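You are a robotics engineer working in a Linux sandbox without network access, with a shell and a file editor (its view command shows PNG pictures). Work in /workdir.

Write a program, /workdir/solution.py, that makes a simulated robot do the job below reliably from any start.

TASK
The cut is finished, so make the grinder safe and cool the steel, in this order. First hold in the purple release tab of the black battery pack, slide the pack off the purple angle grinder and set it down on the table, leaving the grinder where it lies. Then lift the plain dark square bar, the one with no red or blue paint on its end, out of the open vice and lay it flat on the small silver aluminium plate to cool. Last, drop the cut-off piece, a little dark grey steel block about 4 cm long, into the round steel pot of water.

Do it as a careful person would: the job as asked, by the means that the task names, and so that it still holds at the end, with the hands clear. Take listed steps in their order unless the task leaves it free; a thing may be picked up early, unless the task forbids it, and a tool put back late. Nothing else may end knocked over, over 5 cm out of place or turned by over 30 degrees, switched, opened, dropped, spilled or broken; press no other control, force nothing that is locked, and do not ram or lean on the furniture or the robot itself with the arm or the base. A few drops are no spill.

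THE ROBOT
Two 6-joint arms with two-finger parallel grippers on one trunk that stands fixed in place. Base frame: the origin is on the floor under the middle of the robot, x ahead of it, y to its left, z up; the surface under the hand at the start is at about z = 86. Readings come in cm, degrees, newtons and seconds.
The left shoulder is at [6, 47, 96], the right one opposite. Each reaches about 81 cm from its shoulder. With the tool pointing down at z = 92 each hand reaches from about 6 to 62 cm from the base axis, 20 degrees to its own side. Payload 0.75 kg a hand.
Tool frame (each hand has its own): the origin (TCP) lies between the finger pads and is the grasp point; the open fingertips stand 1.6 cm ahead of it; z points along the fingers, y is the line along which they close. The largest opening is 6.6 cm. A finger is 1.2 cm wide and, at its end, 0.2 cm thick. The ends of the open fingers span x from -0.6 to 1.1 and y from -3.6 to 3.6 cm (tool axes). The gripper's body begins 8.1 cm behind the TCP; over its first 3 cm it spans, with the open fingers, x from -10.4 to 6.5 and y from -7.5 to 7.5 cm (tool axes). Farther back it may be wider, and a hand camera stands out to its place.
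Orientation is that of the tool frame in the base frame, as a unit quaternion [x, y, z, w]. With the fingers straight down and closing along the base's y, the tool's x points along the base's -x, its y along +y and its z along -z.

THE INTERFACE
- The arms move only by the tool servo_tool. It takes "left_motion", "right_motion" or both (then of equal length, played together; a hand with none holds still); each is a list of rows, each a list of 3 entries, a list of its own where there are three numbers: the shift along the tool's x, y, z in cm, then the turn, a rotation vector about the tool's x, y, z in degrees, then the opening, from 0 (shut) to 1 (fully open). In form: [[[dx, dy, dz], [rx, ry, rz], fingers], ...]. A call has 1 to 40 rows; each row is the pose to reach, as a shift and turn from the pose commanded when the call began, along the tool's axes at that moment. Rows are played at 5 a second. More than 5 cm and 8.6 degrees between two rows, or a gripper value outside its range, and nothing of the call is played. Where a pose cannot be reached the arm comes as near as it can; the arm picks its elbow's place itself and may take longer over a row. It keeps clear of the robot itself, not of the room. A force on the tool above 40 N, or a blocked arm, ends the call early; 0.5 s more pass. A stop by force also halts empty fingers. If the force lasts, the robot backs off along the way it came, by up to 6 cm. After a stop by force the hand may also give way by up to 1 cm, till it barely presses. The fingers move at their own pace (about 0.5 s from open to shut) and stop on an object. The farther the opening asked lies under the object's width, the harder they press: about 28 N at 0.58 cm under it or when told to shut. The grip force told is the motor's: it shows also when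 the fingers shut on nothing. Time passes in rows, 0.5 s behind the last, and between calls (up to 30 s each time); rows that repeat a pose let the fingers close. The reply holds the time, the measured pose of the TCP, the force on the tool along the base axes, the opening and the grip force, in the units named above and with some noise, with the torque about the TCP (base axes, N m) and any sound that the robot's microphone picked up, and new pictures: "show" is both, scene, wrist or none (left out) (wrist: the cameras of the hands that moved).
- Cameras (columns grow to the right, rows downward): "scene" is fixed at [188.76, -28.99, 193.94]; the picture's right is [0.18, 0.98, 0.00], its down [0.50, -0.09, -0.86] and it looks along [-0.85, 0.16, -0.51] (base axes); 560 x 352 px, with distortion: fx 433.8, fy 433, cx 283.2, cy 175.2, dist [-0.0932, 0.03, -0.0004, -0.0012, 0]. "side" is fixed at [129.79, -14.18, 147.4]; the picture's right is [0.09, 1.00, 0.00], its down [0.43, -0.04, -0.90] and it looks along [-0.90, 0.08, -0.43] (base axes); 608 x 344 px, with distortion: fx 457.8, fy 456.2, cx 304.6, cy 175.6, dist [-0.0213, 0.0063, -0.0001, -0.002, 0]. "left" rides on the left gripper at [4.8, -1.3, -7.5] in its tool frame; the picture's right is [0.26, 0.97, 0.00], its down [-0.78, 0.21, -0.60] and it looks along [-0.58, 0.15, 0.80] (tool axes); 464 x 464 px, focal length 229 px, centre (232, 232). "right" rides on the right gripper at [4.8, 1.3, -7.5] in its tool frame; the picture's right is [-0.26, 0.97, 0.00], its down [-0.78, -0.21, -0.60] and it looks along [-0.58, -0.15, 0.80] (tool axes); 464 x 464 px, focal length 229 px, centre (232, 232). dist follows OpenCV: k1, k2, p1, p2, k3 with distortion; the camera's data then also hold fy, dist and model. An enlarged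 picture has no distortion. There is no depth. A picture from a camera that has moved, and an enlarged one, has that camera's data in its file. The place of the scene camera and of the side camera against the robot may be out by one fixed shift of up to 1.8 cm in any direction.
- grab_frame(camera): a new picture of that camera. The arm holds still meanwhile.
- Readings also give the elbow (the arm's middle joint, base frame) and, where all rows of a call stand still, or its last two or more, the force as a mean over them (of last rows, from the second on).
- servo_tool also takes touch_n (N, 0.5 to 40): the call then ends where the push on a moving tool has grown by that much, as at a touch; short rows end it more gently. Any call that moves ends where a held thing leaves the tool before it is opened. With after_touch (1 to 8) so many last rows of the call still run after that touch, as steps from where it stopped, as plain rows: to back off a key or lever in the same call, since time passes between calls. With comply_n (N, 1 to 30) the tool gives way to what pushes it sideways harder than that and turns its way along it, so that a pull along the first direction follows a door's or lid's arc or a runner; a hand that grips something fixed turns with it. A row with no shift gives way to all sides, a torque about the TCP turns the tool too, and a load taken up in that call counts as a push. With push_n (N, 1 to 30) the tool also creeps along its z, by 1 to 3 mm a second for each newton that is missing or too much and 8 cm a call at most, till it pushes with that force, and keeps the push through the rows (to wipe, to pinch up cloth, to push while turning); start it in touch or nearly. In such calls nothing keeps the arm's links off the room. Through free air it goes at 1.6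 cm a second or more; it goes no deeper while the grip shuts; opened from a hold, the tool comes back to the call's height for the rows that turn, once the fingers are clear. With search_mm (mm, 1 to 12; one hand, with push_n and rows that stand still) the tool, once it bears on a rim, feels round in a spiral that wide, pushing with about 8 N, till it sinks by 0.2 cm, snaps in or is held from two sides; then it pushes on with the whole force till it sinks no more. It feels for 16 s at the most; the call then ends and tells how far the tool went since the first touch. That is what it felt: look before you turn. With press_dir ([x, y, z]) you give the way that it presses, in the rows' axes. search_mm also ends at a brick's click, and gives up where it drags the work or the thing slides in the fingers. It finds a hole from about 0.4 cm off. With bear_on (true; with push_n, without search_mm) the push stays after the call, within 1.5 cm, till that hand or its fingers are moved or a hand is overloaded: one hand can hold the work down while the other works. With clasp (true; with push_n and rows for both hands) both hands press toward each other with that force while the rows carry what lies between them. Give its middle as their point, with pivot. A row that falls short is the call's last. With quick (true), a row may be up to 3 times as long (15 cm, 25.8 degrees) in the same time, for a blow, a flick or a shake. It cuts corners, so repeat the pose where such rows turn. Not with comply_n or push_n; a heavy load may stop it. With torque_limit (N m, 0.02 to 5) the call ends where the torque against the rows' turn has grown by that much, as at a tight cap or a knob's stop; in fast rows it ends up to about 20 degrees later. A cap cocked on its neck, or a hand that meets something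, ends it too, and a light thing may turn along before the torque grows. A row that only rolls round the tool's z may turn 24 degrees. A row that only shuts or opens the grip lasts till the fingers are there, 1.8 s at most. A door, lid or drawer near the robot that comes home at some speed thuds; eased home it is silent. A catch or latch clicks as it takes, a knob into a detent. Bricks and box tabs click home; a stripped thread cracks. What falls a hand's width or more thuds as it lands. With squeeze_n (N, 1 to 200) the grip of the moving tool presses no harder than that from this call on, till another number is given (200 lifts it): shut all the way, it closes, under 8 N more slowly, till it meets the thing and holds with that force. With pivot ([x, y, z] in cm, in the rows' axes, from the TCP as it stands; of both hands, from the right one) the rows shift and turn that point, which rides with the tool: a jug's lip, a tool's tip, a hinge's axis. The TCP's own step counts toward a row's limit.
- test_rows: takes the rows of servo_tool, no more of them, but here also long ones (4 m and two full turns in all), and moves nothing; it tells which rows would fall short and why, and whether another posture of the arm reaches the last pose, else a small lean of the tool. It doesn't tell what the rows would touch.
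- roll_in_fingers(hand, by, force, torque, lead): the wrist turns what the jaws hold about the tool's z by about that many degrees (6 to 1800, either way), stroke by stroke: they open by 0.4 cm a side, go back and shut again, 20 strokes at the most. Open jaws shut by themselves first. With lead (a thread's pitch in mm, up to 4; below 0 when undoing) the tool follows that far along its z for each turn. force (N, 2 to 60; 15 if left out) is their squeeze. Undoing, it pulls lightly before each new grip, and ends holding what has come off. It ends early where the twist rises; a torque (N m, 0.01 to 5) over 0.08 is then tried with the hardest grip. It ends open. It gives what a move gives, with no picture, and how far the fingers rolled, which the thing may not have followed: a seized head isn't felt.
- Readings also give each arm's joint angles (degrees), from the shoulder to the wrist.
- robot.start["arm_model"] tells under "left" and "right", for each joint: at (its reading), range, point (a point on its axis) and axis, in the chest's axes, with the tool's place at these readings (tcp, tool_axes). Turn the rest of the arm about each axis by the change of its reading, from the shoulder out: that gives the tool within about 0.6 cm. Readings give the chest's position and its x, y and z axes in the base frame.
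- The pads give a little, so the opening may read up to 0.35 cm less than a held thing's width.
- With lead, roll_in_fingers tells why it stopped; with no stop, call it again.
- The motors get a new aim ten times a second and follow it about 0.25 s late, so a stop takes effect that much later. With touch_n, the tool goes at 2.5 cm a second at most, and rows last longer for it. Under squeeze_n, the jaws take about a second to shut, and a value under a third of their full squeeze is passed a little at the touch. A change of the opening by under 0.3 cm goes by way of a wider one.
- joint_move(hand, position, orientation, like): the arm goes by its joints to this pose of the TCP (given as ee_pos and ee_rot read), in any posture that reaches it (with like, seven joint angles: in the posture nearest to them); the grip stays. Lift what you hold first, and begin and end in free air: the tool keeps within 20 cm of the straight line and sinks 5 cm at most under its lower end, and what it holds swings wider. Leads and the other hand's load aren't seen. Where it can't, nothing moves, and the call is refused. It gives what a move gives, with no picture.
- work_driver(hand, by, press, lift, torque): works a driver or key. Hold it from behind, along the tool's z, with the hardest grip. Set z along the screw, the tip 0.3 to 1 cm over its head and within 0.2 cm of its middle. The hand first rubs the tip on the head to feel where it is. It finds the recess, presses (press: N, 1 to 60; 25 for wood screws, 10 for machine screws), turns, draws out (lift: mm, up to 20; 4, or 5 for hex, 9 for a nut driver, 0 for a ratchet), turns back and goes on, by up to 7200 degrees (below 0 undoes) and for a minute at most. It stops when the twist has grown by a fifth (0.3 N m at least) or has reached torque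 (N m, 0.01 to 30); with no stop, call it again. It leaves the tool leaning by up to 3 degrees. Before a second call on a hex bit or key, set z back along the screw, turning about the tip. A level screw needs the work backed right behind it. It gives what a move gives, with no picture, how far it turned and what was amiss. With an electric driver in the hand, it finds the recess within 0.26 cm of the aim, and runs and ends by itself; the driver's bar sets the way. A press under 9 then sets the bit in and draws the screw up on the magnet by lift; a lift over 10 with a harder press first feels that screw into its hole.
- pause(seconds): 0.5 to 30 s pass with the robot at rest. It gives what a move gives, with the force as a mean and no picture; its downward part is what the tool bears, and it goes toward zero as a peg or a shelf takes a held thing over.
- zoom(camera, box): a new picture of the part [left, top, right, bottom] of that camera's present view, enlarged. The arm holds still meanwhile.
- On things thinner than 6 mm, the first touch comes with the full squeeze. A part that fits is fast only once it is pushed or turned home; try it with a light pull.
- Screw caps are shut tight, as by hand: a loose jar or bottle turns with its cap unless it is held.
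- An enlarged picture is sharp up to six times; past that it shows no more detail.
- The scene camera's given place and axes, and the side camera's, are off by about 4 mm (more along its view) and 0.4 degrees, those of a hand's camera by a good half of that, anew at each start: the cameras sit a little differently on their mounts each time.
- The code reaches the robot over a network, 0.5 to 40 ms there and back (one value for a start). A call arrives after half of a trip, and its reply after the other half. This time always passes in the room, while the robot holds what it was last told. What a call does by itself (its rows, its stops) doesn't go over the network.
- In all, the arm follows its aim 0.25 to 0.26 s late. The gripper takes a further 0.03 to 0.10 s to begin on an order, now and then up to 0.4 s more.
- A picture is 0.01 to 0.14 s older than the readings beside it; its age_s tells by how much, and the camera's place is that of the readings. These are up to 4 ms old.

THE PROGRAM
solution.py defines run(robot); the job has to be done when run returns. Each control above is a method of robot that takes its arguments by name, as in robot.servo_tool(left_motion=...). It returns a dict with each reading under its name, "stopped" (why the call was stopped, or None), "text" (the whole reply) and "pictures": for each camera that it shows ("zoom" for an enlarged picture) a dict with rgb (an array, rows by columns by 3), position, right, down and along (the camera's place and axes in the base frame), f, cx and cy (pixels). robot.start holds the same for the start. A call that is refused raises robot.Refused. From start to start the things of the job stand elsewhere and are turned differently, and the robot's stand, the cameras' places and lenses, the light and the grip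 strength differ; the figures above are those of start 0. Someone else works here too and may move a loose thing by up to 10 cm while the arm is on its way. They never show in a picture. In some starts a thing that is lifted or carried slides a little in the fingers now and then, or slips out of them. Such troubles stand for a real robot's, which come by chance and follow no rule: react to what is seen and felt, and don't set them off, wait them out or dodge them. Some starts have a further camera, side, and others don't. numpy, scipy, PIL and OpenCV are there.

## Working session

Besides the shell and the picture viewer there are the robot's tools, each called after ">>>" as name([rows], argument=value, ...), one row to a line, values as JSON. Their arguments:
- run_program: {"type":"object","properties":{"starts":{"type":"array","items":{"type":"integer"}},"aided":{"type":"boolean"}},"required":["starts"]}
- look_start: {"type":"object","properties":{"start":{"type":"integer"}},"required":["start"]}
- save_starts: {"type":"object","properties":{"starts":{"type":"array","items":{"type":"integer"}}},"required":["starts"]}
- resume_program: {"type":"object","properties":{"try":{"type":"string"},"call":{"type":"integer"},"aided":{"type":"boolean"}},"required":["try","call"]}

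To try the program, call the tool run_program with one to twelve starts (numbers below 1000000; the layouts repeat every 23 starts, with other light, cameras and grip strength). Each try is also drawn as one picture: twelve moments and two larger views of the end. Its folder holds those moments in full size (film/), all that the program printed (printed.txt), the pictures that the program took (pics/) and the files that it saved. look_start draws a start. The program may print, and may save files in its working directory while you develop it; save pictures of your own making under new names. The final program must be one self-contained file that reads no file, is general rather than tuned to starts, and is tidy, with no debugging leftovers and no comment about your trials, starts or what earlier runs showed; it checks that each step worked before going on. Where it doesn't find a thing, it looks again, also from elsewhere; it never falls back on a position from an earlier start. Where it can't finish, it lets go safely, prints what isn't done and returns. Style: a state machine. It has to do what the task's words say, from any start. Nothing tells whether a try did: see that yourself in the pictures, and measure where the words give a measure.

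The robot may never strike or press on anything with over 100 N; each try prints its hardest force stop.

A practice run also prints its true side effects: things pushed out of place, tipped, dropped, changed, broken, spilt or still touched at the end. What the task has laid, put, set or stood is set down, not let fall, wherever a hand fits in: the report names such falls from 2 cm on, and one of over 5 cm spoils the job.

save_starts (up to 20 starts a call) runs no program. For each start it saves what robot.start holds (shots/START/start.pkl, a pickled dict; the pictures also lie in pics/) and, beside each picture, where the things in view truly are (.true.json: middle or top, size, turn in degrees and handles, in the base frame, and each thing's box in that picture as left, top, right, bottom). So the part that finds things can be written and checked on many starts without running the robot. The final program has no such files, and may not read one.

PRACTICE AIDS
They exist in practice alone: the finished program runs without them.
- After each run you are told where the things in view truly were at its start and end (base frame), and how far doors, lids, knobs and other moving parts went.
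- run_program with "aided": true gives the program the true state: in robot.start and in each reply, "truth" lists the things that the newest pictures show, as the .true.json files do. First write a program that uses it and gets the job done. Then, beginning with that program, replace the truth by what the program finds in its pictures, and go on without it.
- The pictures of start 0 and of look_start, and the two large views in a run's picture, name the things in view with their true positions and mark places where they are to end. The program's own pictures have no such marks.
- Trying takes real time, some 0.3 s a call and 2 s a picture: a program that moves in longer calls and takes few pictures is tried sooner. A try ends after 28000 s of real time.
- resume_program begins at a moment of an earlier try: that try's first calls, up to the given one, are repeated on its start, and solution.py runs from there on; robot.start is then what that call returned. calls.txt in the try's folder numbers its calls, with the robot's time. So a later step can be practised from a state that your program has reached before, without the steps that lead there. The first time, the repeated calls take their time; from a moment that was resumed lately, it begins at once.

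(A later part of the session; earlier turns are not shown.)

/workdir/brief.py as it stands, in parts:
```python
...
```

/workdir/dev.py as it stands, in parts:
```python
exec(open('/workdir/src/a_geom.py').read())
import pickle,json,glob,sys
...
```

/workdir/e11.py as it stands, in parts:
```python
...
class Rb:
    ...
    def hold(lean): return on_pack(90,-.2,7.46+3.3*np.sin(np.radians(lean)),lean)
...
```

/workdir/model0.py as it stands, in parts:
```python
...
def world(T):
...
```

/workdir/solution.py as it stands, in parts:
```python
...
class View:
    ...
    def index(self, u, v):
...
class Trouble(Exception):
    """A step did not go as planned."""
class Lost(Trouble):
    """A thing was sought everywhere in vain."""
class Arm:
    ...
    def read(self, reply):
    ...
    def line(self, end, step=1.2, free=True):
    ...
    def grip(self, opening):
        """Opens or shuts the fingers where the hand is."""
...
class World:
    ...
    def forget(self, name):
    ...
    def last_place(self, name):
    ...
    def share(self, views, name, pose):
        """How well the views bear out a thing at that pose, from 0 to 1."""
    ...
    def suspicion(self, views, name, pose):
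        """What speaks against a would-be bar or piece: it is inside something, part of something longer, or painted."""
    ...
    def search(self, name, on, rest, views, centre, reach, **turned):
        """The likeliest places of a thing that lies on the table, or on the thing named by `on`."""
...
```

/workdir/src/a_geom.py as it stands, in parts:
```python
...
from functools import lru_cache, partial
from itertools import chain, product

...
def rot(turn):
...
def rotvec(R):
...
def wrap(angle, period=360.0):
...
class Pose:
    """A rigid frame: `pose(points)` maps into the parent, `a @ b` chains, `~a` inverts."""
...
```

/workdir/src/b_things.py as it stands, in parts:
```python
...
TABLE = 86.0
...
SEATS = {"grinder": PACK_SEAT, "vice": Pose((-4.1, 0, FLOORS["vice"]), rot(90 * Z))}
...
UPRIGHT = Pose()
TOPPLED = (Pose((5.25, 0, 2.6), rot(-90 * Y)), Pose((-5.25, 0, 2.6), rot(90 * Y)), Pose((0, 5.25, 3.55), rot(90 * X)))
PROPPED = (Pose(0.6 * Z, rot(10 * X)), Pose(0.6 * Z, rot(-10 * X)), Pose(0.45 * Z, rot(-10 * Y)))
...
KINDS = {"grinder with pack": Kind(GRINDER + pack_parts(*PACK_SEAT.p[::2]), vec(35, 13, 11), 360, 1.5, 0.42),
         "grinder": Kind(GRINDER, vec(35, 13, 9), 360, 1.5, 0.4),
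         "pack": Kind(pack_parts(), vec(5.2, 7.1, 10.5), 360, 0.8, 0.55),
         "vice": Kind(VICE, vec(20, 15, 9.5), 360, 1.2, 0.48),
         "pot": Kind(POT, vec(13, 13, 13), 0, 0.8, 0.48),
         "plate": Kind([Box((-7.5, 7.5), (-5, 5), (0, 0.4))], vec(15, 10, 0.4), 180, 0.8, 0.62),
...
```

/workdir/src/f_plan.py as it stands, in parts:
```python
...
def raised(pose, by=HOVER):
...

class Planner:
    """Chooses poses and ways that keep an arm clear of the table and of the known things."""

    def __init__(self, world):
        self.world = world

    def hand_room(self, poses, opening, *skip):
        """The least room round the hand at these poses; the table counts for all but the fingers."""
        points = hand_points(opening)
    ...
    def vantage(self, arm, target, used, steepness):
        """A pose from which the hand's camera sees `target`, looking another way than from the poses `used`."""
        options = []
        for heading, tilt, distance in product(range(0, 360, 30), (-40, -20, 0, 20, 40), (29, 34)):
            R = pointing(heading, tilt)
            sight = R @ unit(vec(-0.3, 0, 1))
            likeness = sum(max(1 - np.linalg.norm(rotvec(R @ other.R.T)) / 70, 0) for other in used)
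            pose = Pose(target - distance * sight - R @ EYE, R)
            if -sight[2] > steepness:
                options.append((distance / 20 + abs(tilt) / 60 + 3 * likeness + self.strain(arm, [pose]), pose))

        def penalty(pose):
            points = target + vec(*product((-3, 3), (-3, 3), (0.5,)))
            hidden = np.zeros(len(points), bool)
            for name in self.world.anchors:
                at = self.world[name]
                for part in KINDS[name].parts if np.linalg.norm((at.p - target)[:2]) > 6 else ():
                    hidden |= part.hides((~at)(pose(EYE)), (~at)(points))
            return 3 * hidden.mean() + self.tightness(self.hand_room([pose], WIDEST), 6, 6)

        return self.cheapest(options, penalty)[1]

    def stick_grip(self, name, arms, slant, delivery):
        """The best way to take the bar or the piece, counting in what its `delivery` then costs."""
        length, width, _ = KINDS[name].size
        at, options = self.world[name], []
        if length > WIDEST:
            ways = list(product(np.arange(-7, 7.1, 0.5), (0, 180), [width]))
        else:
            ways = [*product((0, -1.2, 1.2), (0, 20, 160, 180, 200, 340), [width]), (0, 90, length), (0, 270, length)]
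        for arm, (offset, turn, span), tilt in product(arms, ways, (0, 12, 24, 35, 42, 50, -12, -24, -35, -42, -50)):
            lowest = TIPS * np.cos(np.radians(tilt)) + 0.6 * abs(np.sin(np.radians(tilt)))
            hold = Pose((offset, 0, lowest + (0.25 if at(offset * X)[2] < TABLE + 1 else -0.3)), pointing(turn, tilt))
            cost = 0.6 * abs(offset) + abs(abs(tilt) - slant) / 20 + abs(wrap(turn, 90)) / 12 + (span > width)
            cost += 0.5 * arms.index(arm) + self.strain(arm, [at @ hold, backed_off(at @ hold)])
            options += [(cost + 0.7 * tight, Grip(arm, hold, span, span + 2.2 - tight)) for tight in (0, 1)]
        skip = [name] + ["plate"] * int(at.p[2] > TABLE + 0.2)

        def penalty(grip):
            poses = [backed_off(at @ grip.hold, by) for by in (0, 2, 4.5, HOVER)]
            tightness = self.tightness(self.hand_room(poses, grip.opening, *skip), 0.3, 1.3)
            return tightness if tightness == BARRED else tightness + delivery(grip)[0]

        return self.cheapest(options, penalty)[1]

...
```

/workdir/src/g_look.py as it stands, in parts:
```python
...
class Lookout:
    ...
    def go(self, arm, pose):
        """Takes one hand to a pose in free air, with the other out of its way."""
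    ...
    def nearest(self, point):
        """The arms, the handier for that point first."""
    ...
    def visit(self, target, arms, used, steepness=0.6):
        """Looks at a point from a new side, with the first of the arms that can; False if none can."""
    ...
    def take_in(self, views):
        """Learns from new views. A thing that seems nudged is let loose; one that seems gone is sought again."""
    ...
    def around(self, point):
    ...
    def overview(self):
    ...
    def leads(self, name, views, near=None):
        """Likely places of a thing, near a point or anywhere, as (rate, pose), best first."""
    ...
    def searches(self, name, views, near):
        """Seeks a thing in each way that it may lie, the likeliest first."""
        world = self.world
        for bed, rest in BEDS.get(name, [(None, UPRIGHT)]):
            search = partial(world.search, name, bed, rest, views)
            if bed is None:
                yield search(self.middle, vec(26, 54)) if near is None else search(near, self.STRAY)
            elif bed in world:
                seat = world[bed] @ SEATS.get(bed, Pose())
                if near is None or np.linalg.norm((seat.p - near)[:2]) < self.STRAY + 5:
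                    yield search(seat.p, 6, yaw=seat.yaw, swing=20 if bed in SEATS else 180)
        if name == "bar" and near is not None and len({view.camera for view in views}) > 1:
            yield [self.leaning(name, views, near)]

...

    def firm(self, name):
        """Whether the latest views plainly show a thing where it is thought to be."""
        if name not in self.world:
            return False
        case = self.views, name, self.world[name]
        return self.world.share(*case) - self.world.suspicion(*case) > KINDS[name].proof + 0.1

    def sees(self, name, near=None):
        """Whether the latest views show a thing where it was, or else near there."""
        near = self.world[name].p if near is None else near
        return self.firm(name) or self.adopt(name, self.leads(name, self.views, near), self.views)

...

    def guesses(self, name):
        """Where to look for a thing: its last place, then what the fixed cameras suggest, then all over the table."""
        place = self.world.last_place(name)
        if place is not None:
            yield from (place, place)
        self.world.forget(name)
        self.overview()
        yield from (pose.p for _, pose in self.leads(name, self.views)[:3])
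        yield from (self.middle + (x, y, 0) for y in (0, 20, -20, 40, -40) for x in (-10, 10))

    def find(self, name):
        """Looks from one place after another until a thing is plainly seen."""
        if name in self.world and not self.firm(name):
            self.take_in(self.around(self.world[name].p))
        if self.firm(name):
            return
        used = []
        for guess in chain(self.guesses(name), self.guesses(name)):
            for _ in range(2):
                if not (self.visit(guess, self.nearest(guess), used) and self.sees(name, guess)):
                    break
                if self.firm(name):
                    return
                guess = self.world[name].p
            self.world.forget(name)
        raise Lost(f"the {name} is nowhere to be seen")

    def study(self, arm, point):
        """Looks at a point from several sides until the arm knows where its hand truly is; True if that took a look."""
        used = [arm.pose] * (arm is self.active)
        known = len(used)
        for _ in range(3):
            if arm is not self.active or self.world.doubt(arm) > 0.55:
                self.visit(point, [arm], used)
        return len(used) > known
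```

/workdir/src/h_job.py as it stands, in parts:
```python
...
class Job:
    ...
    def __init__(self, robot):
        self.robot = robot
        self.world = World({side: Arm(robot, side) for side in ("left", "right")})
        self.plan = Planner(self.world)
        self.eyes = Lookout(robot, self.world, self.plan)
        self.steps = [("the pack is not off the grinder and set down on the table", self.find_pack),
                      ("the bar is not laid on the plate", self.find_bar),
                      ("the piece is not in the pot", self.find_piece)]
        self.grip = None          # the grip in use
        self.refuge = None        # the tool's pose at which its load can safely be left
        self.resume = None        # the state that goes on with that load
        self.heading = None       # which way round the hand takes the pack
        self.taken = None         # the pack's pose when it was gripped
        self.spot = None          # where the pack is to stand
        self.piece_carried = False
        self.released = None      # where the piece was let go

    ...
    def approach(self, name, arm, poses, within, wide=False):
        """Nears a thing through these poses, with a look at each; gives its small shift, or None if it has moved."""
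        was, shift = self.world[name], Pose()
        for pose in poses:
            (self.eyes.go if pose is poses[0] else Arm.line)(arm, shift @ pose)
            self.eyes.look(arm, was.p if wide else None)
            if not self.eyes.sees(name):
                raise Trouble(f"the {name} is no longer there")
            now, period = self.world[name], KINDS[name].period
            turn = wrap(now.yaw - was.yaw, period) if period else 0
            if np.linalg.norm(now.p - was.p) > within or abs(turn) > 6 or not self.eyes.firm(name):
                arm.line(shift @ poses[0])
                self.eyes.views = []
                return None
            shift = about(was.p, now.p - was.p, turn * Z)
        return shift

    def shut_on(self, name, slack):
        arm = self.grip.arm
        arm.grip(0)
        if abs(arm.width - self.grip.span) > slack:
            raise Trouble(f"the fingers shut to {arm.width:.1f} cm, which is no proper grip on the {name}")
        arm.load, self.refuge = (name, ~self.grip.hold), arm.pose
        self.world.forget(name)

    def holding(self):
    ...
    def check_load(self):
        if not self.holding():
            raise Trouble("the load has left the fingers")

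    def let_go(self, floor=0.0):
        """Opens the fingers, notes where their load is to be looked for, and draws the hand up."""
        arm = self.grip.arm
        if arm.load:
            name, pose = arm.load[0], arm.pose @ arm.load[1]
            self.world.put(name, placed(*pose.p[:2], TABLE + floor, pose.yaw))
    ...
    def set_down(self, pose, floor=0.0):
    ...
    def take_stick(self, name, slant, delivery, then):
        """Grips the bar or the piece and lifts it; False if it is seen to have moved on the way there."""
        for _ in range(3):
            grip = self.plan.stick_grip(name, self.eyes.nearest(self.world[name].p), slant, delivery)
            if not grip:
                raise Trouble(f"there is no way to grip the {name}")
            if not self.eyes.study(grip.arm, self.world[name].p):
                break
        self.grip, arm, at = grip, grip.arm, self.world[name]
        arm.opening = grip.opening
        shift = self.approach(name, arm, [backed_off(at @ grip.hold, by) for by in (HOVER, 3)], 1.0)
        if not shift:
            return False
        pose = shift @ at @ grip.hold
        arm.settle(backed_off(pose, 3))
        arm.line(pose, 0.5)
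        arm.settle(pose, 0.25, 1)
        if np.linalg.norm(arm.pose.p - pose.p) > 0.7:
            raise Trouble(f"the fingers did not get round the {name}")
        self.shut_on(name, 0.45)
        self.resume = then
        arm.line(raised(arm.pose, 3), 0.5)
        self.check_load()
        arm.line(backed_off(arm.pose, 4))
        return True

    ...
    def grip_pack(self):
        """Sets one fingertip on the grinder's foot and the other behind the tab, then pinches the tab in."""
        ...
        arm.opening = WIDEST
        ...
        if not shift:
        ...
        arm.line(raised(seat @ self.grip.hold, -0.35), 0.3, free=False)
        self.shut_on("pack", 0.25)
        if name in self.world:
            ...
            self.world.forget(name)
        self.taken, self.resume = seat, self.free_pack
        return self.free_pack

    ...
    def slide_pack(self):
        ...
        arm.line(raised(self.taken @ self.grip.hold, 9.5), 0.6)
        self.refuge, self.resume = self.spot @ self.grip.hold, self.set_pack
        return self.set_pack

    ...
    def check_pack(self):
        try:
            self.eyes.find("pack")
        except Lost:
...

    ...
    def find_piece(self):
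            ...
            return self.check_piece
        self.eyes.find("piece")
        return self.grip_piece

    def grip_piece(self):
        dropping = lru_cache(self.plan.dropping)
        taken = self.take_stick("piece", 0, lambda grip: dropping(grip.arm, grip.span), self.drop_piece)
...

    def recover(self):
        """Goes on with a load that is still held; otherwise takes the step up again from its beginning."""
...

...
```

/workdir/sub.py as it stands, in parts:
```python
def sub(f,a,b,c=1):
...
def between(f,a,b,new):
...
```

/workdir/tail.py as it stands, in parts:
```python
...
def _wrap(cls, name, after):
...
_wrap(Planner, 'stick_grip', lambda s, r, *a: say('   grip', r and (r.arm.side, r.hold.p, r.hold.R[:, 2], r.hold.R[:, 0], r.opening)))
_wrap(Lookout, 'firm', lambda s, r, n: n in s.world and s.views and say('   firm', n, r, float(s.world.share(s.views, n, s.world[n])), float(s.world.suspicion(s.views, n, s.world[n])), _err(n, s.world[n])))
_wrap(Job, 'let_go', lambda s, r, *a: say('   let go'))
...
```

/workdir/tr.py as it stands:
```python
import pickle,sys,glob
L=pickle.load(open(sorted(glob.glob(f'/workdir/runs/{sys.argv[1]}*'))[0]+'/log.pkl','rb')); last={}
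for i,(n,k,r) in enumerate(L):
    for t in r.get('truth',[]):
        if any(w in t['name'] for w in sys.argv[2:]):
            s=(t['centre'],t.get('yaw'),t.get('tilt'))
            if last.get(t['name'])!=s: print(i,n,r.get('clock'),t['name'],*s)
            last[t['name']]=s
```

```bash
cd /workdir; python brief.py 039_start2 039_start0 | cut -c1-1100; python tr.py 039_start0 'battery pack' | tail -2; grep 'leads pack' runs/039_start0/out.txt | head -3; sed -n '/== grip_piece/,$p' runs/039_start2/out.txt | grep -E '^==|firm piece|leads piece|grip \(' | sed -n '9,44p' | cut -c1-150
```

```text
039_start2 F30 survey:0 find_pack:4 plan_pack:6 grip_pack:16 (24 click) free_pack:24 (27 pop) slide_pack:27 (28 snap) [PRINT slide_pack: the pack still hangs on the grinder] recover:31 find_pack:38 check_pack:38 plan_pack:44 grip_pack:44 (55 click) free_pack:55 (58 pop) slide_pack:58 [PRINT set_pack: dev drop] recover:66 find_pack:67 check_pack:67 plan_pack:71 grip_pack:71 (79 click) free_pack:79 slide_pack:79 set_pack:84 check_pack:96 find_piece:98 grip_piece:100 (118 thud) [PRINT drop_piece: dev drop] recover:119 find_piece:120 check_piece:120 grip_piece:141 find_piece:153 check_piece:153 grip_piece:170 find_piece:182 check_piece:182 grip_piece:199 give_up:211 finish:213 [PRINT Not done: the piece is not in the pot] [END t 1264]
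039_start26 F25 survey:0 find_pack:4 plan_pack:6 grip_pack:14 (23 click) free_pack:23 (26 pop) slide_pack:26 (33 thud) [PRINT set_pack: dev drop] recover:34 find_pack:35 check_pack:35 find_piece:39 grip_piece:60 (71 thud, thud, thud) [PRINT drop_piece: dev drop] recover:72 find_piece:73 check_piece:73 finish:84 [END t 647]
039_start0 F27 survey:0 find_pack:4 plan_pack:6 grip_pack:14 (22 click) free_pack:22 (25 pop) slide_pack:25 (32 click) [PRINT set_pack: dev drop] recover:33 find_pack:34 check_pack:34 [Traceback (most recent call last):] [    if time.time() - _t0 > 3000: raise RuntimeError('dev time limit')] [RuntimeError: dev time limit] [END t 3040]
31 servo_tool 81.1 battery pack [38.8, -34.3, 101.2] -1.0 2
32 servo_tool 83.0 battery pack [32.0, -34.8, 89.4] -85.0 89
   leads pack 0.51[ -5.18  -0.54 -95.  ] 0.48[ 5.28 -0.54 85.  ] 0.43[  5.2   -0.22 -95.  ]
   leads pack 0.51[ 4.72 -0.54 85.  ] 0.47[ -5.58  -0.54 -95.  ] 0.38[ 1.33  6.5  -2.97]
   leads pack 0.44[ 31.96   1.04 -47.63] 0.43[ 4.89 -0.52 85.  ] 0.40[ -5.61  -0.52 -95.  ]
== find_piece call 120 t 797
== check_piece call 120 t 797
   leads piece 0.72[ 0.16 -0.04 -1.71] 0.46[-10.28 -13.3  -53.14] 0.41[-0.54 -2.88 36.86]
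   firm piece True 0.77 0.00 [ 0.14 -0.01  0.5 ]
== grip_piece call 141 t 870
   grip ('left', array([-1.2,  0. ,  1.9]), array([ 0.57,  0.  , -0.82]), array([-0.82,  0.  , -0.57]), np.float64(3.4000000000000004))
   grip ('left', array([-1.2,  0. ,  1.9]), array([ 0.57,  0.  , -0.82]), array([-0.82,  0.  , -0.57]), np.float64(3.4000000000000004))
   firm piece True 0.72 0.09 [ 0.12 -0.    0.37]
   firm piece True 0.72 0.09 [ 0.12 -0.    0.37]
   firm piece False 0.75 0.18 [ 0.12 -0.    0.26]
   leads piece 0.52[ 0.17 -0.05  0.43] 0.33[-6.21 -5.45 54.73] 0.26[-7.17 -2.61 55.42]
   firm piece False 0.74 0.17 [0.11 0.01 0.2 ]
== find_piece call 153 t 944
== check_piece call 153 t 944
   firm piece True 0.77 0.00 [ 0.13 -0.01  0.11]
   firm piece True 0.77 0.00 [ 0.13 -0.01  0.11]
== grip_piece call 170 t 1024
   grip ('left', array([-1.2,  0. ,  1.9]), array([ 0.57,  0.  , -0.82]), array([-0.82,  0.  , -0.57]), np.float64(3.4000000000000004))
   grip ('left', array([-1.2,  0. ,  1.9]), array([ 0.57,  0.  , -0.82]), array([-0.82,  0.  , -0.57]), np.float64(3.4000000000000004))
   firm piece True 0.73 0.07 [0.11 0.   0.11]
   firm piece True 0.73 0.07 [0.11 0.   0.11]
   firm piece False 0.69 0.16 [0.11 0.   0.09]
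   leads piece 0.50[ 0.1  -0.05  0.43] 0.33[-6.28 -5.53 59.01] 0.26[-7.12 -2.49 57.56]
   firm piece False 0.70 0.18 [0.1  0.02 0.25]
== find_piece call 182 t 1098
== check_piece call 182 t 1098
   firm piece True 0.78 0.00 [0.11 0.   0.1 ]
   firm piece True 0.78 0.00 [0.11 0.   0.1 ]
== grip_piece call 199 t 1177
   grip ('left', array([-1.2,  0. ,  1.9]), array([ 0.57,  0.  , -0.82]), array([-0.82,  0.  , -0.57]), np.float64(3.4000000000000004))
   grip ('left', array([-1.2,  0. ,  1.9]), array([ 0.57,  0.  , -0.82]), array([-0.82,  0.  , -0.57]), np.float64(3.4000000000000004))
   firm piece True 0.68 0.02 [0.1  0.   0.12]
   firm piece True 0.68 0.02 [0.1  0.   0.12]
   firm piece False 0.70 0.16 [0.1  0.01 0.1 ]
   leads piece 0.50[0.09 0.02 2.57] 0.33[-6.29 -5.44 54.73] 0.26[-7.35 -2.5  58.99]
   firm piece False 0.70 0.18 [0.1  0.03 0.83]
```

```bash
cd /workdir && python - <<'EOF'
from sub import *
between('src/b_things.py','TOPPLED = ','PROPPED','''TOPPLED = (*(Pose((5.25 * side, 0, 2.6), rot(-90 * side * Y)) for side in (1, -1)),
           *(Pose((0, 5.25 * side, 3.55), rot(90 * side * X)) for side in (1, -1)))
''')
# seat leads re-rated with occlusion
sub('src/g_look.py','''                    yield search(seat.p, 6, yaw=seat.yaw, swing=20 if bed in SEATS else 180)
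''','''                    rate, pose = search(seat.p, 6, yaw=seat.yaw, swing=20 if bed in SEATS else 180)[0]
                    yield [(max(rate, world.share(views, name, pose)) if name == "pack" else rate, pose)]
''')
between('src/g_look.py','    def firm(','    def sees(','''    def firm(self, name, wary=True):
        """Whether the latest views plainly show a thing where it is thought to be and, if `wary`, no look-alike."""
        if name not in self.world:
            return False
        case = self.views, name, self.world[name]
        return self.world.share(*case) - (self.world.suspicion(*case) if wary else 0) > KINDS[name].proof + 0.1

''')
between('src/g_look.py','    def guesses(','    def study(','''    def guesses(self, name):
        """Where to look for a thing: its last place, then what the fixed cameras suggest, then all over the table."""
        place = self.world.last_place(name)
        for _ in range(2):
            if place is not None:
                yield from [place] * 3
            self.overview()
            yield from (pose.p for _, pose in self.leads(name, self.views)[:3])
            yield from (self.middle + (x, y, 0) for y in (0, 20, -20, 40, -40) for x in (-10, 10))

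    def find(self, name, looks=None):
        """Looks from one place after another, or from so many at most, until a thing is plainly seen."""
        if name in self.world and not self.firm(name):
            self.take_in(self.around(self.world[name].p))
        if self.firm(name):
            return
        used = []
        for guess in islice(self.guesses(name), looks):
            for _ in range(2):
                if not (self.visit(guess, self.nearest(guess), used) and self.sees(name, guess)):
                    break
                if self.firm(name):
                    return
                guess = self.world[name].p
            self.world.forget(name)
        raise Lost(f"the {name} is nowhere to be seen")

''')
sub('src/a_geom.py','import chain, product','import islice, product')
# planner: vary the grip after a failure
sub('src/f_plan.py','''class Planner:''','''def likeness(R, poses):
    """How many of the poses are turned about as R is."""
    return sum(max(1 - np.linalg.norm(rotvec(R @ pose.R.T)) / 70, 0) for pose in poses)


class Planner:''')
sub('src/f_plan.py','''            likeness = sum(max(1 - np.linalg.norm(rotvec(R @ other.R.T)) / 70, 0) for other in used)
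''','')
sub('src/f_plan.py','3 * likeness + self.strain','3 * likeness(R, used) + self.strain')
sub('src/f_plan.py','''    def stick_grip(self, name, arms, slant, delivery):
        """The best way to take the bar or the piece, counting in what its `delivery` then costs."""''','''    def stick_grip(self, name, arms, slant, delivery, failed):
        """The best way to take the bar or the piece, counting in its `delivery` and shunning poses that `failed` there."""''')
sub('src/f_plan.py','''        at, options = self.world[name], []
''','''        at, options = self.world[name], []
        failed = [~at @ pose for pose in failed if np.linalg.norm(pose.p - at.p) < length / 2 + 2]
''')
sub('src/f_plan.py','cost += 0.5 * arms.index(arm) + self.strain','cost += 0.5 * arms.index(arm) + likeness(hold.R, failed) + self.strain')
# job
sub('src/h_job.py','''        self.refuge = None        # the tool's pose at which its load can safely be left
''','''        self.failed = []          # the tool's poses for the grips that were begun since the last good one
        self.refuge = None        # the pose at which the load can safely be left
''')
sub('src/h_job.py','''        self.taken = None         # the pack's pose when it was gripped
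''','')
between('src/h_job.py','            if not self.eyes.sees(name):','                arm.line(shift @ poses[0])','''            plain = self.eyes.firm(name, wary=pose is poses[0])
            if not plain and not self.eyes.sees(name):
                raise Trouble(f"the {name} is no longer there")
            now, period = self.world[name], KINDS[name].period
            turn = wrap(now.yaw - was.yaw, period) if period else 0
            if np.linalg.norm(now.p - was.p) > within or abs(turn) > 6 or not (plain or self.eyes.firm(name)):
''')
sub('src/h_job.py','def shut_on(self, name, slack):','def shut_on(self, name, at, slack):')
sub('src/h_job.py','arm.load, self.refuge = (name, ~self.grip.hold), arm.pose','arm.load, self.refuge, self.failed = (name, ~self.grip.hold), at, []')
sub('src/h_job.py','slant, delivery)\n            if not grip','slant, delivery, self.failed)\n            if not grip')
sub('src/h_job.py','''        arm.opening = grip.opening
''','''        arm.opening = grip.opening
        self.failed.append(at @ grip.hold)
''')
sub('src/h_job.py','self.shut_on(name, 0.45)','self.shut_on(name, shift @ at, 0.45)')
sub('src/h_job.py','self.shut_on("pack", 0.25)','self.shut_on("pack", seat, 0.25)')
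sub('src/h_job.py','self.taken, self.resume = seat, self.free_pack','self.resume = self.free_pack')
s=open('src/h_job.py').read().replace('self.taken','self.refuge'); open('src/h_job.py','w').write(s)
sub('src/h_job.py','self.refuge, self.resume = self.spot @ self.grip.hold, self.set_pack','self.refuge, self.resume = self.spot, self.set_pack')
sub('src/h_job.py','self.eyes.find("pack")','self.eyes.find("pack", looks=3)')
sub('src/h_job.py','''        self.eyes.find("piece")
        return self.grip_piece

    # ---- when''','''        self.eyes.find("piece")
        self.piece_carried = False
        return self.grip_piece

    # ---- when''')
between('src/h_job.py','        arm = self.grip.arm\n        if self.holding():\n            if np.linalg','    def recover(','''        if not self.holding():
            return self.let_go()
        arm, pose = self.grip.arm, self.refuge @ self.grip.hold
        if np.linalg.norm((arm.pose.p - pose.p)[:2]) > 2:
            self.eyes.go(arm, raised(pose, 3))
        self.set_down(pose, self.refuge.p[2] - TABLE)

''')
sub('tail.py',"_wrap(Lookout, 'firm', lambda s, r, n: ","_wrap(Lookout, 'firm', lambda s, r, n, **k: ")
EOF
./build.sh && cat hook3.py >> solution.py && python -m py_compile solution.py && awk 'length>125{print FILENAME": "FNR": "length}' src/*.py; grep -n "lower" src/*.py
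```

```text
src/c_vision.py: 85: 128
src/e_world.py: 75: 134
src/d_arm.py:180:    def lower(self, pose, farthest):
src/h_job.py:110:        self.grip.arm.lower(pose, 2)
```

```bash
cd /workdir && ls && cat build.sh && wc -l src/*.py && cat hook3.py && cat src/h_job.py
```

```text
__pycache__
arm0.py
brief.py
build.sh
calib.py
dev.py
dumptruth.py
e1.py
e10.py
e11.py
e12.py
e13.py
e14.py
e2.py
e3.py
e4.py
e5.py
e6.py
e7.py
e8.py
e9.py
errmodel.py
exp.sh
explib.py
fingers.py
fit0.pkl
fit1.pkl
fitdev.py
fitdims.py
fitgive.py
hook1.py
hook2.py
hook3.py
kin.py
lib.py
model0.py
mont.py
off.py
pics
reach.py
rect.py
runs
sfm.py
shots
showlog.py
solution.py
src
start0
sub.py
t1.py
t10.py
t10a.txt
t10b.txt
t11.py
t12.py
t13.py
t14.py
t15.py
t16.py
t17.py
t18.py
t19.py
t2.py
t3.py
t4.py
t5.py
t6.py
t7.py
t8.py
t9.py
tail.py
tau.py
tr.py
v
#!/bin/bash
cd /workdir; cat src/[a-z]_*.py > solution.py; [ "$1" = final ] || cat tail.py >> solution.py; python -m py_compile solution.py
  173 src/a_geom.py
   84 src/b_things.py
  180 src/c_vision.py
  190 src/d_arm.py
  249 src/e_world.py
  181 src/f_plan.py
  206 src/g_look.py
  332 src/h_job.py
 1595 total
# dev: let the pack go during its carry, skip the bar, let the piece go short of the pot
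def _survey(s, f=Job.survey):
    del s.steps[1]; s.dropped = set(); s.stage = int(s.robot.start["pictures"]["scene"]["rgb"].sum()) % 3
    say('STAGE', s.stage); return f(s)
_survey.__name__ = 'survey'; Job.survey = _survey
def _drop(s, n, o):
    s.dropped.add(n); arm = s.grip.arm; say('DROP at', arm.pose.p); arm.grip(o); arm.grip(0); raise Trouble('dev drop')
def _set(s, f=Job.set_pack):
    if 'pack' not in s.dropped:
        arm, pose = s.grip.arm, s.spot @ s.grip.hold
        arm.line(arm.pose.moved((pose.p - arm.pose.p) * (1, 1, 0) * (0.02, 0.3, 0.6)[s.stage])); _drop(s, 'pack', 6.6)
    return f(s)
_set.__name__ = 'set_pack'; Job.set_pack = _set
def _dp(s, f=Job.drop_piece):
    if 'piece' not in s.dropped:
        s.piece_carried = True; arm = s.grip.arm
        _, pose = s.plan.dropping(arm, s.grip.span); way = s.plan.route(arm, arm.ik(backed_off(pose)))
        a, b = (way[0], way[1]) if len(way) > 1 else (arm.q, way[0])
        arm.swing([a, a + (b - a) * (0.3, 0.5, 0.7)[s.stage]]); _drop(s, 'piece', s.grip.span + 1)
    return f(s)
_dp.__name__ = 'drop_piece'; Job.drop_piece = _dp
Job.ATTEMPTS = 4
# ---------------------------------------------------------------- the job

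def on_pack(heading, x, z, lean):
    """The tool's pose in the pack's frame, given the point midway between its fingertips."""
    return backed_off(Pose((x, 0, z), rot(lean * Y) @ pointing(heading, 0)), TIPS)


def about(point, shift, turn):
    """A turn about a point, and a shift."""
    return Pose(point).moved(shift, turn) @ ~Pose(point)


class Job:
    """A state machine: each state is a method that does its part, checks it and gives the next state."""

    ATTEMPTS = 8

    def __init__(self, robot):
        self.robot = robot
        self.world = World({side: Arm(robot, side) for side in ("left", "right")})
        self.plan = Planner(self.world)
        self.eyes = Lookout(robot, self.world, self.plan)
        self.steps = [("the pack is not off the grinder and set down on the table", self.find_pack),
                      ("the bar is not laid on the plate", self.find_bar),
                      ("the piece is not in the pot", self.find_piece)]
        self.grip = None          # the grip in use
        self.failed = []          # the tool's poses for the grips that were begun since the last good one
        self.refuge = None        # the pose at which the load can safely be left
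        self.resume = None        # the state that goes on with that load
        self.heading = None       # which way round the hand takes the pack
        self.spot = None          # where the pack is to stand
        self.piece_carried = False
        self.released = None      # where the piece was let go

    def run(self):
        state, entered = self.survey, Counter()
        while state:
            entered[len(self.steps), state] += 1
            if entered[len(self.steps), state] > self.ATTEMPTS:
                state = {self.give_up: self.finish, self.finish: None}.get(state, self.give_up)
                continue
            try:
                state = state()
            except (Trouble, self.robot.Refused) as trouble:
                print(f"{state.__name__}: {trouble}")
                if state not in (self.survey, self.give_up, self.finish):
                    state = self.give_up if isinstance(trouble, Lost) else self.recover
        for step, _ in self.steps:
            print("Not done:", step)

    def next_step(self):
        del self.steps[0]
        return self.steps[0][1] if self.steps else self.finish

    def survey(self):
        self.eyes.survey(["grinder with pack", "vice", "pot"], ["bar", "plate", "piece"])
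        return self.find_pack

    # ---- taking hold and letting go

    def approach(self, name, arm, poses, within, wide=False):
        """Nears a thing through these poses, with a look at each; gives its small shift, or None if it has moved."""
        was, shift = self.world[name], Pose()
        for pose in poses:
            (self.eyes.go if pose is poses[0] else Arm.line)(arm, shift @ pose)
            self.eyes.look(arm, was.p if wide else None)
            plain = self.eyes.firm(name, wary=pose is poses[0])
            if not plain and not self.eyes.sees(name):
                raise Trouble(f"the {name} is no longer there")
            now, period = self.world[name], KINDS[name].period
            turn = wrap(now.yaw - was.yaw, period) if period else 0
            if np.linalg.norm(now.p - was.p) > within or abs(turn) > 6 or not (plain or self.eyes.firm(name)):
                arm.line(shift @ poses[0])
                self.eyes.views = []
                return None
            shift = about(was.p, now.p - was.p, turn * Z)
        return shift

    def shut_on(self, name, at, slack):
        arm = self.grip.arm
        arm.grip(0)
        if abs(arm.width - self.grip.span) > slack:
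            raise Trouble(f"the fingers shut to {arm.width:.1f} cm, which is no proper grip on the {name}")
        arm.load, self.refuge, self.failed = (name, ~self.grip.hold), at, []
        self.world.forget(name)

    def holding(self):
        return bool(self.grip and self.grip.arm.load) and self.grip.arm.width > self.grip.span - 0.7

    def check_load(self):
        if not self.holding():
            raise Trouble("the load has left the fingers")

    def let_go(self, floor=0.0):
        """Opens the fingers, notes where their load is to be looked for, and draws the hand up."""
        arm = self.grip.arm
        if arm.load:
            name, pose = arm.load[0], arm.pose @ arm.load[1]
            self.world.put(name, placed(*pose.p[:2], TABLE + floor, pose.yaw))
            if not self.holding():
                self.world.forget(name)
        arm.grip(self.grip.opening)
        arm.load, self.resume, self.eyes.views = None, None, []
        way = arm.straight(arm.pose, backed_off(arm.pose, 5), 0.8)
        if way and arm.pose.p[2] < TABLE + 16:
            arm.follow(way)

    def set_down(self, pose, floor=0.0):
        self.check_load()
        self.grip.arm.lower(pose, 2)
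        self.let_go(floor)

    def take_stick(self, name, slant, delivery, then):
        """Grips the bar or the piece and lifts it; False if it is seen to have moved on the way there."""
        for _ in range(3):
            grip = self.plan.stick_grip(name, self.eyes.nearest(self.world[name].p), slant, delivery, self.failed)
            if not grip:
                raise Trouble(f"there is no way to grip the {name}")
            if not self.eyes.study(grip.arm, self.world[name].p):
                break
        self.grip, arm, at = grip, grip.arm, self.world[name]
        arm.opening = grip.opening
        self.failed.append(at @ grip.hold)
        shift = self.approach(name, arm, [backed_off(at @ grip.hold, by) for by in (HOVER, 3)], 1.0)
        if not shift:
            return False
        pose = shift @ at @ grip.hold
        arm.settle(backed_off(pose, 3))
        arm.line(pose, 0.5)
        arm.settle(pose, 0.25, 1)
        if np.linalg.norm(arm.pose.p - pose.p) > 0.7:
            raise Trouble(f"the fingers did not get round the {name}")
        self.shut_on(name, shift @ at, 0.45)
        self.resume = then
        arm.line(raised(arm.pose, 3), 0.5)
        self.check_load()
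        arm.line(backed_off(arm.pose, 4))
        return True

    def carry_over(self, name, planned, short_of):
        """Brings the load to the plate or the pot; gives the pose to leave it at, or None if that has moved."""
        self.eyes.find(name)
        _, pose = planned()
        if not pose:
            raise Trouble(f"there is no way to bring the load to the {name}")
        shift = self.approach(name, self.grip.arm, [short_of(pose, by) for by in (HOVER, 2.5)], 1.5, wide=True)
        return shift and shift @ pose

    # ---- the pack

    def standing_pack(self):
        """The pack's pose on the grinder, and the name of the thing by which that is known."""
        if "pack" in self.world:
            return self.world["pack"], "pack"
        return self.world["grinder with pack"] @ PACK_SEAT, "grinder with pack"

    def find_pack(self):
        if "grinder" in self.world:
            return self.check_pack
        self.eyes.find("grinder with pack")
        return self.plan_pack

    def plan_pack(self):
        seat, _ = self.standing_pack()
        for arm, heading in product(self.eyes.nearest(seat.p), (90, -90)):
            grip = Grip(arm, on_pack(heading, -0.2, 8.05, 10), 5.5, WIDEST)
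            if self.plan.strain(arm, [raised(seat @ grip.hold, up) for up in (0, 10)]) < BARRED:
                self.eyes.study(arm, seat.p)
                self.grip, self.heading, self.spot = grip, heading, self.plan.pack_spot(grip, seat, self.eyes.views)
                if self.spot:
                    return self.grip_pack
        raise Trouble("there is no way to take the pack off and set it down")

    def grip_pack(self):
        """Sets one fingertip on the grinder's foot and the other behind the tab, then pinches the tab in."""
        arm, (seat, name) = self.grip.arm, self.standing_pack()
        arm.opening = WIDEST
        shift = self.approach(name, arm, [seat @ on_pack(self.heading, -0.28, height, 0) for height in (17, 12)], 1.5)
        if not shift:
            return self.find_pack
        seat = shift @ seat
        arm.settle(seat @ on_pack(self.heading, -0.28, 11.3, 0), 0.12, 4)
        astride = seat @ on_pack(self.heading, -0.28, 9, 0)
        arm.line(astride, 0.5)
        if arm.pose.p[2] > astride.p[2] + 0.5:
            raise Trouble("a finger has met the top of the pack")
        arm.line(raised(seat @ self.grip.hold, -0.35), 0.3, free=False)
        self.shut_on("pack", seat, 0.25)
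        if name in self.world:
            self.world.put("grinder", self.world[name])
            self.world.forget(name)
        self.resume = self.free_pack
        return self.free_pack

    def latched(self):
        """The pack pops as it comes free and snaps as it latches."""
        return self.grip.arm.heard.rfind("pop") <= self.grip.arm.heard.rfind("snap")

    def free_pack(self):
        """Levers the pack over its detent; the front fingertip holds the grinder down, and a push adds to the grip."""
        levers = [about(FULCRUM, (push, 0, -0.55), lean * Y) for push in (0.7, 1.3) for lean in range(0, 13, 3)]
        while self.latched():
            if not levers:
                self.resume = None
                raise Trouble("the pack does not come free")
            self.grip.arm.line(self.refuge @ levers.pop(0) @ self.grip.hold, 0.5, free=False)
        self.resume = self.slide_pack
        return self.slide_pack

    def slide_pack(self):
        arm = self.grip.arm
        arm.line(raised(self.refuge @ self.grip.hold, 3), 0.3)
        self.check_load()
        self.eyes.look(arm, self.refuge.p)
        lying, *tipped = (self.world.share(self.eyes.views, "grinder", self.world["grinder"] @ about(15 * X, 0, tilt * Y))
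                          for tilt in (0, 3, 4, 5, 6))
        if self.latched() or max(tipped) > lying + 0.05:
            arm.heard, self.resume = "", None
            raise Trouble("the pack still hangs on the grinder")
        arm.line(raised(self.refuge @ self.grip.hold, 9.5), 0.6)
        self.refuge, self.resume = self.spot, self.set_pack
        return self.set_pack

    def set_pack(self):
        arm, pose = self.grip.arm, self.spot @ self.grip.hold
        arm.line(Pose((*pose.p[:2], arm.pose.p[2]), pose.R))
        arm.line(raised(pose, 3))
        self.set_down(pose)
        return self.check_pack

    def check_pack(self):
        try:
            self.eyes.find("pack", looks=3)
        except Lost:
            print("The pack is off the grinder, but is not seen on the table")
            return self.next_step()
        self.eyes.find("grinder")
        pack, seat = self.world["pack"], self.world["grinder"] @ PACK_SEAT
        on_grinder = np.linalg.norm(pack.p - seat.p) < 4 or pack.p[2] > TABLE + 0.3
        return self.plan_pack if on_grinder and pack.R[2, 2] > 0.5 else self.next_step()

    # ---- the bar

    def find_bar(self):
        self.eyes.find("plate")
        self.eyes.find("bar")
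        return self.grip_bar

    def grip_bar(self):
        return self.lay_bar if self.take_stick("bar", 35, self.plan.laying, self.lay_bar) else self.find_bar

    def lay_bar(self):
        pose = self.carry_over("plate", lambda: self.plan.laying(self.grip, self.eyes.views), raised)
        if not pose:
            return self.lay_bar
        self.set_down(pose, FLOORS["plate"])
        return self.check_bar

    def check_bar(self):
        self.eyes.find("bar")
        self.eyes.find("plate")
        off = (~self.world["plate"])(self.world["bar"].p)
        if np.any(np.abs(off[:2]) > KINDS["plate"].size[:2] / 4):
            raise Trouble("the bar does not lie over the middle of the plate")
        return self.next_step()

    # ---- the piece

    def find_piece(self):
        if self.piece_carried:
            return self.check_piece
        self.eyes.find("piece")
        return self.grip_piece

    def grip_piece(self):
        dropping = lru_cache(self.plan.dropping)
        taken = self.take_stick("piece", 0, lambda grip: dropping(grip.arm, grip.span), self.drop_piece)
        return self.drop_piece if taken else self.find_piece

    def drop_piece(self):
        self.grip, self.piece_carried = self.grip._replace(opening=self.grip.span + 1.2), True
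        pose = self.carry_over("pot", lambda: self.plan.dropping(self.grip.arm, self.grip.span), backed_off)
        if not pose:
            return self.drop_piece
        self.grip.arm.line(pose)
        self.check_load()
        self.released = self.grip.arm.pose.p
        self.let_go()
        return self.check_piece

    def check_piece(self):
        if self.eyes.sees_in_pot():
            return self.next_step()
        if self.released is not None and np.linalg.norm((self.released - self.world["pot"].p)[:2]) < 3:
            print("The piece was let go inside the pot, but does not show under the water")
            return self.next_step()
        self.eyes.find("piece")
        self.piece_carried = False
        return self.grip_piece

    # ---- when things go wrong, and the end

    def leave_load(self):
        """Sets down whatever the hand still holds, and frees the hand."""
        if not self.holding():
            return self.let_go()
        arm, pose = self.grip.arm, self.refuge @ self.grip.hold
        if np.linalg.norm((arm.pose.p - pose.p)[:2]) > 2:
            self.eyes.go(arm, raised(pose, 3))
        self.set_down(pose, self.refuge.p[2] - TABLE)

    def recover(self):
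        """Goes on with a load that is still held; otherwise takes the step up again from its beginning."""
        self.eyes.views = []
        if self.holding() and self.resume:
            return self.resume
        if self.grip:
            self.leave_load()
        return self.steps[0][1]

    def give_up(self):
        if self.grip:
            self.leave_load()
        return self.finish

    def finish(self):
        for arm in self.eyes.arms:
            self.eyes.park(arm)


def run(robot):
    Job(robot).run()
```

>>> run_program(starts=[2,0], aided=true)

```text
start 2: the program ran to its end; ended at 401 s after 156 calls; force stops 0; side effects: none; picture: runs/040_start2/film.png
truly, at the start (base frame, cm): angle grinder middle [52.4, -29.7, 90.8], turned 0.0 degrees; square steel bar middle [47.6, -2.5, 95.1], turned 90.0 degrees; aluminium coupon middle [42.8, 28.5, 86.2], turned -66.0 degrees; steel sample middle [39.0, 14.8, 86.6], turned 155.0 degrees; quench pot middle [33.0, -5.0, 92.5], turned 90.0 degrees; battery release tab middle [35.5, -25.5, 96.2], turned to -0.0 degrees (shut 0.0, open 14.0); battery pack middle [38.3, -25.5, 92.1], turned 0.0 degrees; vice jaw middle [54.0, -5.0, 92.5], slid to 3.0 (shut 0.0, open 3.2)
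truly, at the end (base frame, cm): angle grinder middle [53.2, -29.6, 90.8], turned 1.0 degrees; square steel bar middle [47.6, -2.5, 95.1], turned 90.0 degrees; aluminium coupon middle [42.8, 28.5, 86.2], turned -66.0 degrees; steel sample middle [34.9, -7.5, 87.0], turned 34.0 degrees; quench pot middle [33.0, -5.0, 92.5], turned 90.0 degrees; battery release tab middle [36.9, -43.2, 89.6], turned to -0.0 degrees (shut 0.0, open 14.0); battery pack middle [38.8, -38.7, 89.6], turned 11.0 degrees; ear defenders middle [40.0, 65.0, 90.1], turned 90.0 degrees
truly, parts that move: battery release tab turns from 0 (shut) to 14 (open) degrees: -0 at the start, -0 to 14 on the way, -0 at the end; vice jaw slides from 0 (shut) to 32 (open) mm: 30 at the start, 30 to 30 on the way, 30 at the end; grinder switch slides from 0 (shut) to 12 (open) mm: 0 at the start, 0 to 0 on the way, 0 at the end; cut-off disc turns from 0 (shut) to 360 (open) degrees: 0 at the start, 0 to 0 on the way, -0 at the end; vice screw handle turns from 0 (shut) to 2880 (open) degrees: 2700 at the start, 2700 to 2700 on the way, 2700 at the end
free_pack: the pack does not come free
set_pack: dev drop
drop_piece: dev drop

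start 0: the program ran to its end; ended at 374 s after 152 calls; force stops 0; side effects: none; picture: runs/040_start0/film.png
truly, at the start (base frame, cm): angle grinder middle [52.4, -34.7, 90.8], turned 0.0 degrees; square steel bar middle [47.6, -7.5, 95.1], turned 90.0 degrees; aluminium coupon middle [39.6, 24.0, 86.2], turned 44.0 degrees; steel sample middle [34.1, 8.0, 86.6], turned -49.0 degrees; quench pot middle [33.0, -10.0, 92.5], turned 90.0 degrees; battery release tab middle [35.5, -30.5, 96.2], turned to -0.0 degrees (shut 0.0, open 14.0); battery pack middle [38.3, -30.5, 92.1], turned 0.0 degrees; ear defenders middle [40.0, 60.0, 90.1], turned 90.0 degrees; vice jaw middle [54.0, -10.0, 92.5], slid to 3.0 (shut 0.0, open 3.2); cut-off disc middle [65.4, -30.5, 94.3], turned to 0.0 degrees (shut 0.0, open 360.0); vice screw handle middle [65.0, -10.0, 91.6], turned to 2700.0 degrees (shut 0.0, open 2880.0)
truly, at the end (base frame, cm): angle grinder middle [53.1, -34.6, 90.8], turned 0.0 degrees; square steel bar middle [47.6, -7.5, 95.1], turned 90.0 degrees; aluminium coupon middle [39.6, 24.0, 86.2], turned 44.0 degrees; steel sample middle [31.6, -10.8, 87.0], turned -126.0 degrees; quench pot middle [33.0, -10.0, 92.5], turned 90.0 degrees; battery release tab middle [40.1, -47.6, 95.3], turned to -0.0 degrees (shut 0.0, open 14.0); battery pack middle [42.9, -47.4, 91.2], turned 4.0 degrees; ear defenders middle [40.0, 60.0, 90.1], turned 90.0 degrees
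truly, parts that move: battery release tab turns from 0 (shut) to 14 (open) degrees: -0 at the start, -0 to 14 on the way, -0 at the end; vice jaw slides from 0 (shut) to 32 (open) mm: 30 at the start, 30 to 30 on the way, 30 at the end; cut-off disc turns from 0 (shut) to 360 (open) degrees: 0 at the start, 0 to 0 on the way, -0 at the end; vice screw handle turns from 0 (shut) to 2880 (open) degrees: 2700 at the start, 2700 to 2700 on the way, 2700 at the end; grinder switch slides from 0 (shut) to 12 (open) mm: 0 at the start, 0 to 0 on the way, 0 at the end
set_pack: dev drop
drop_piece: dev drop
```

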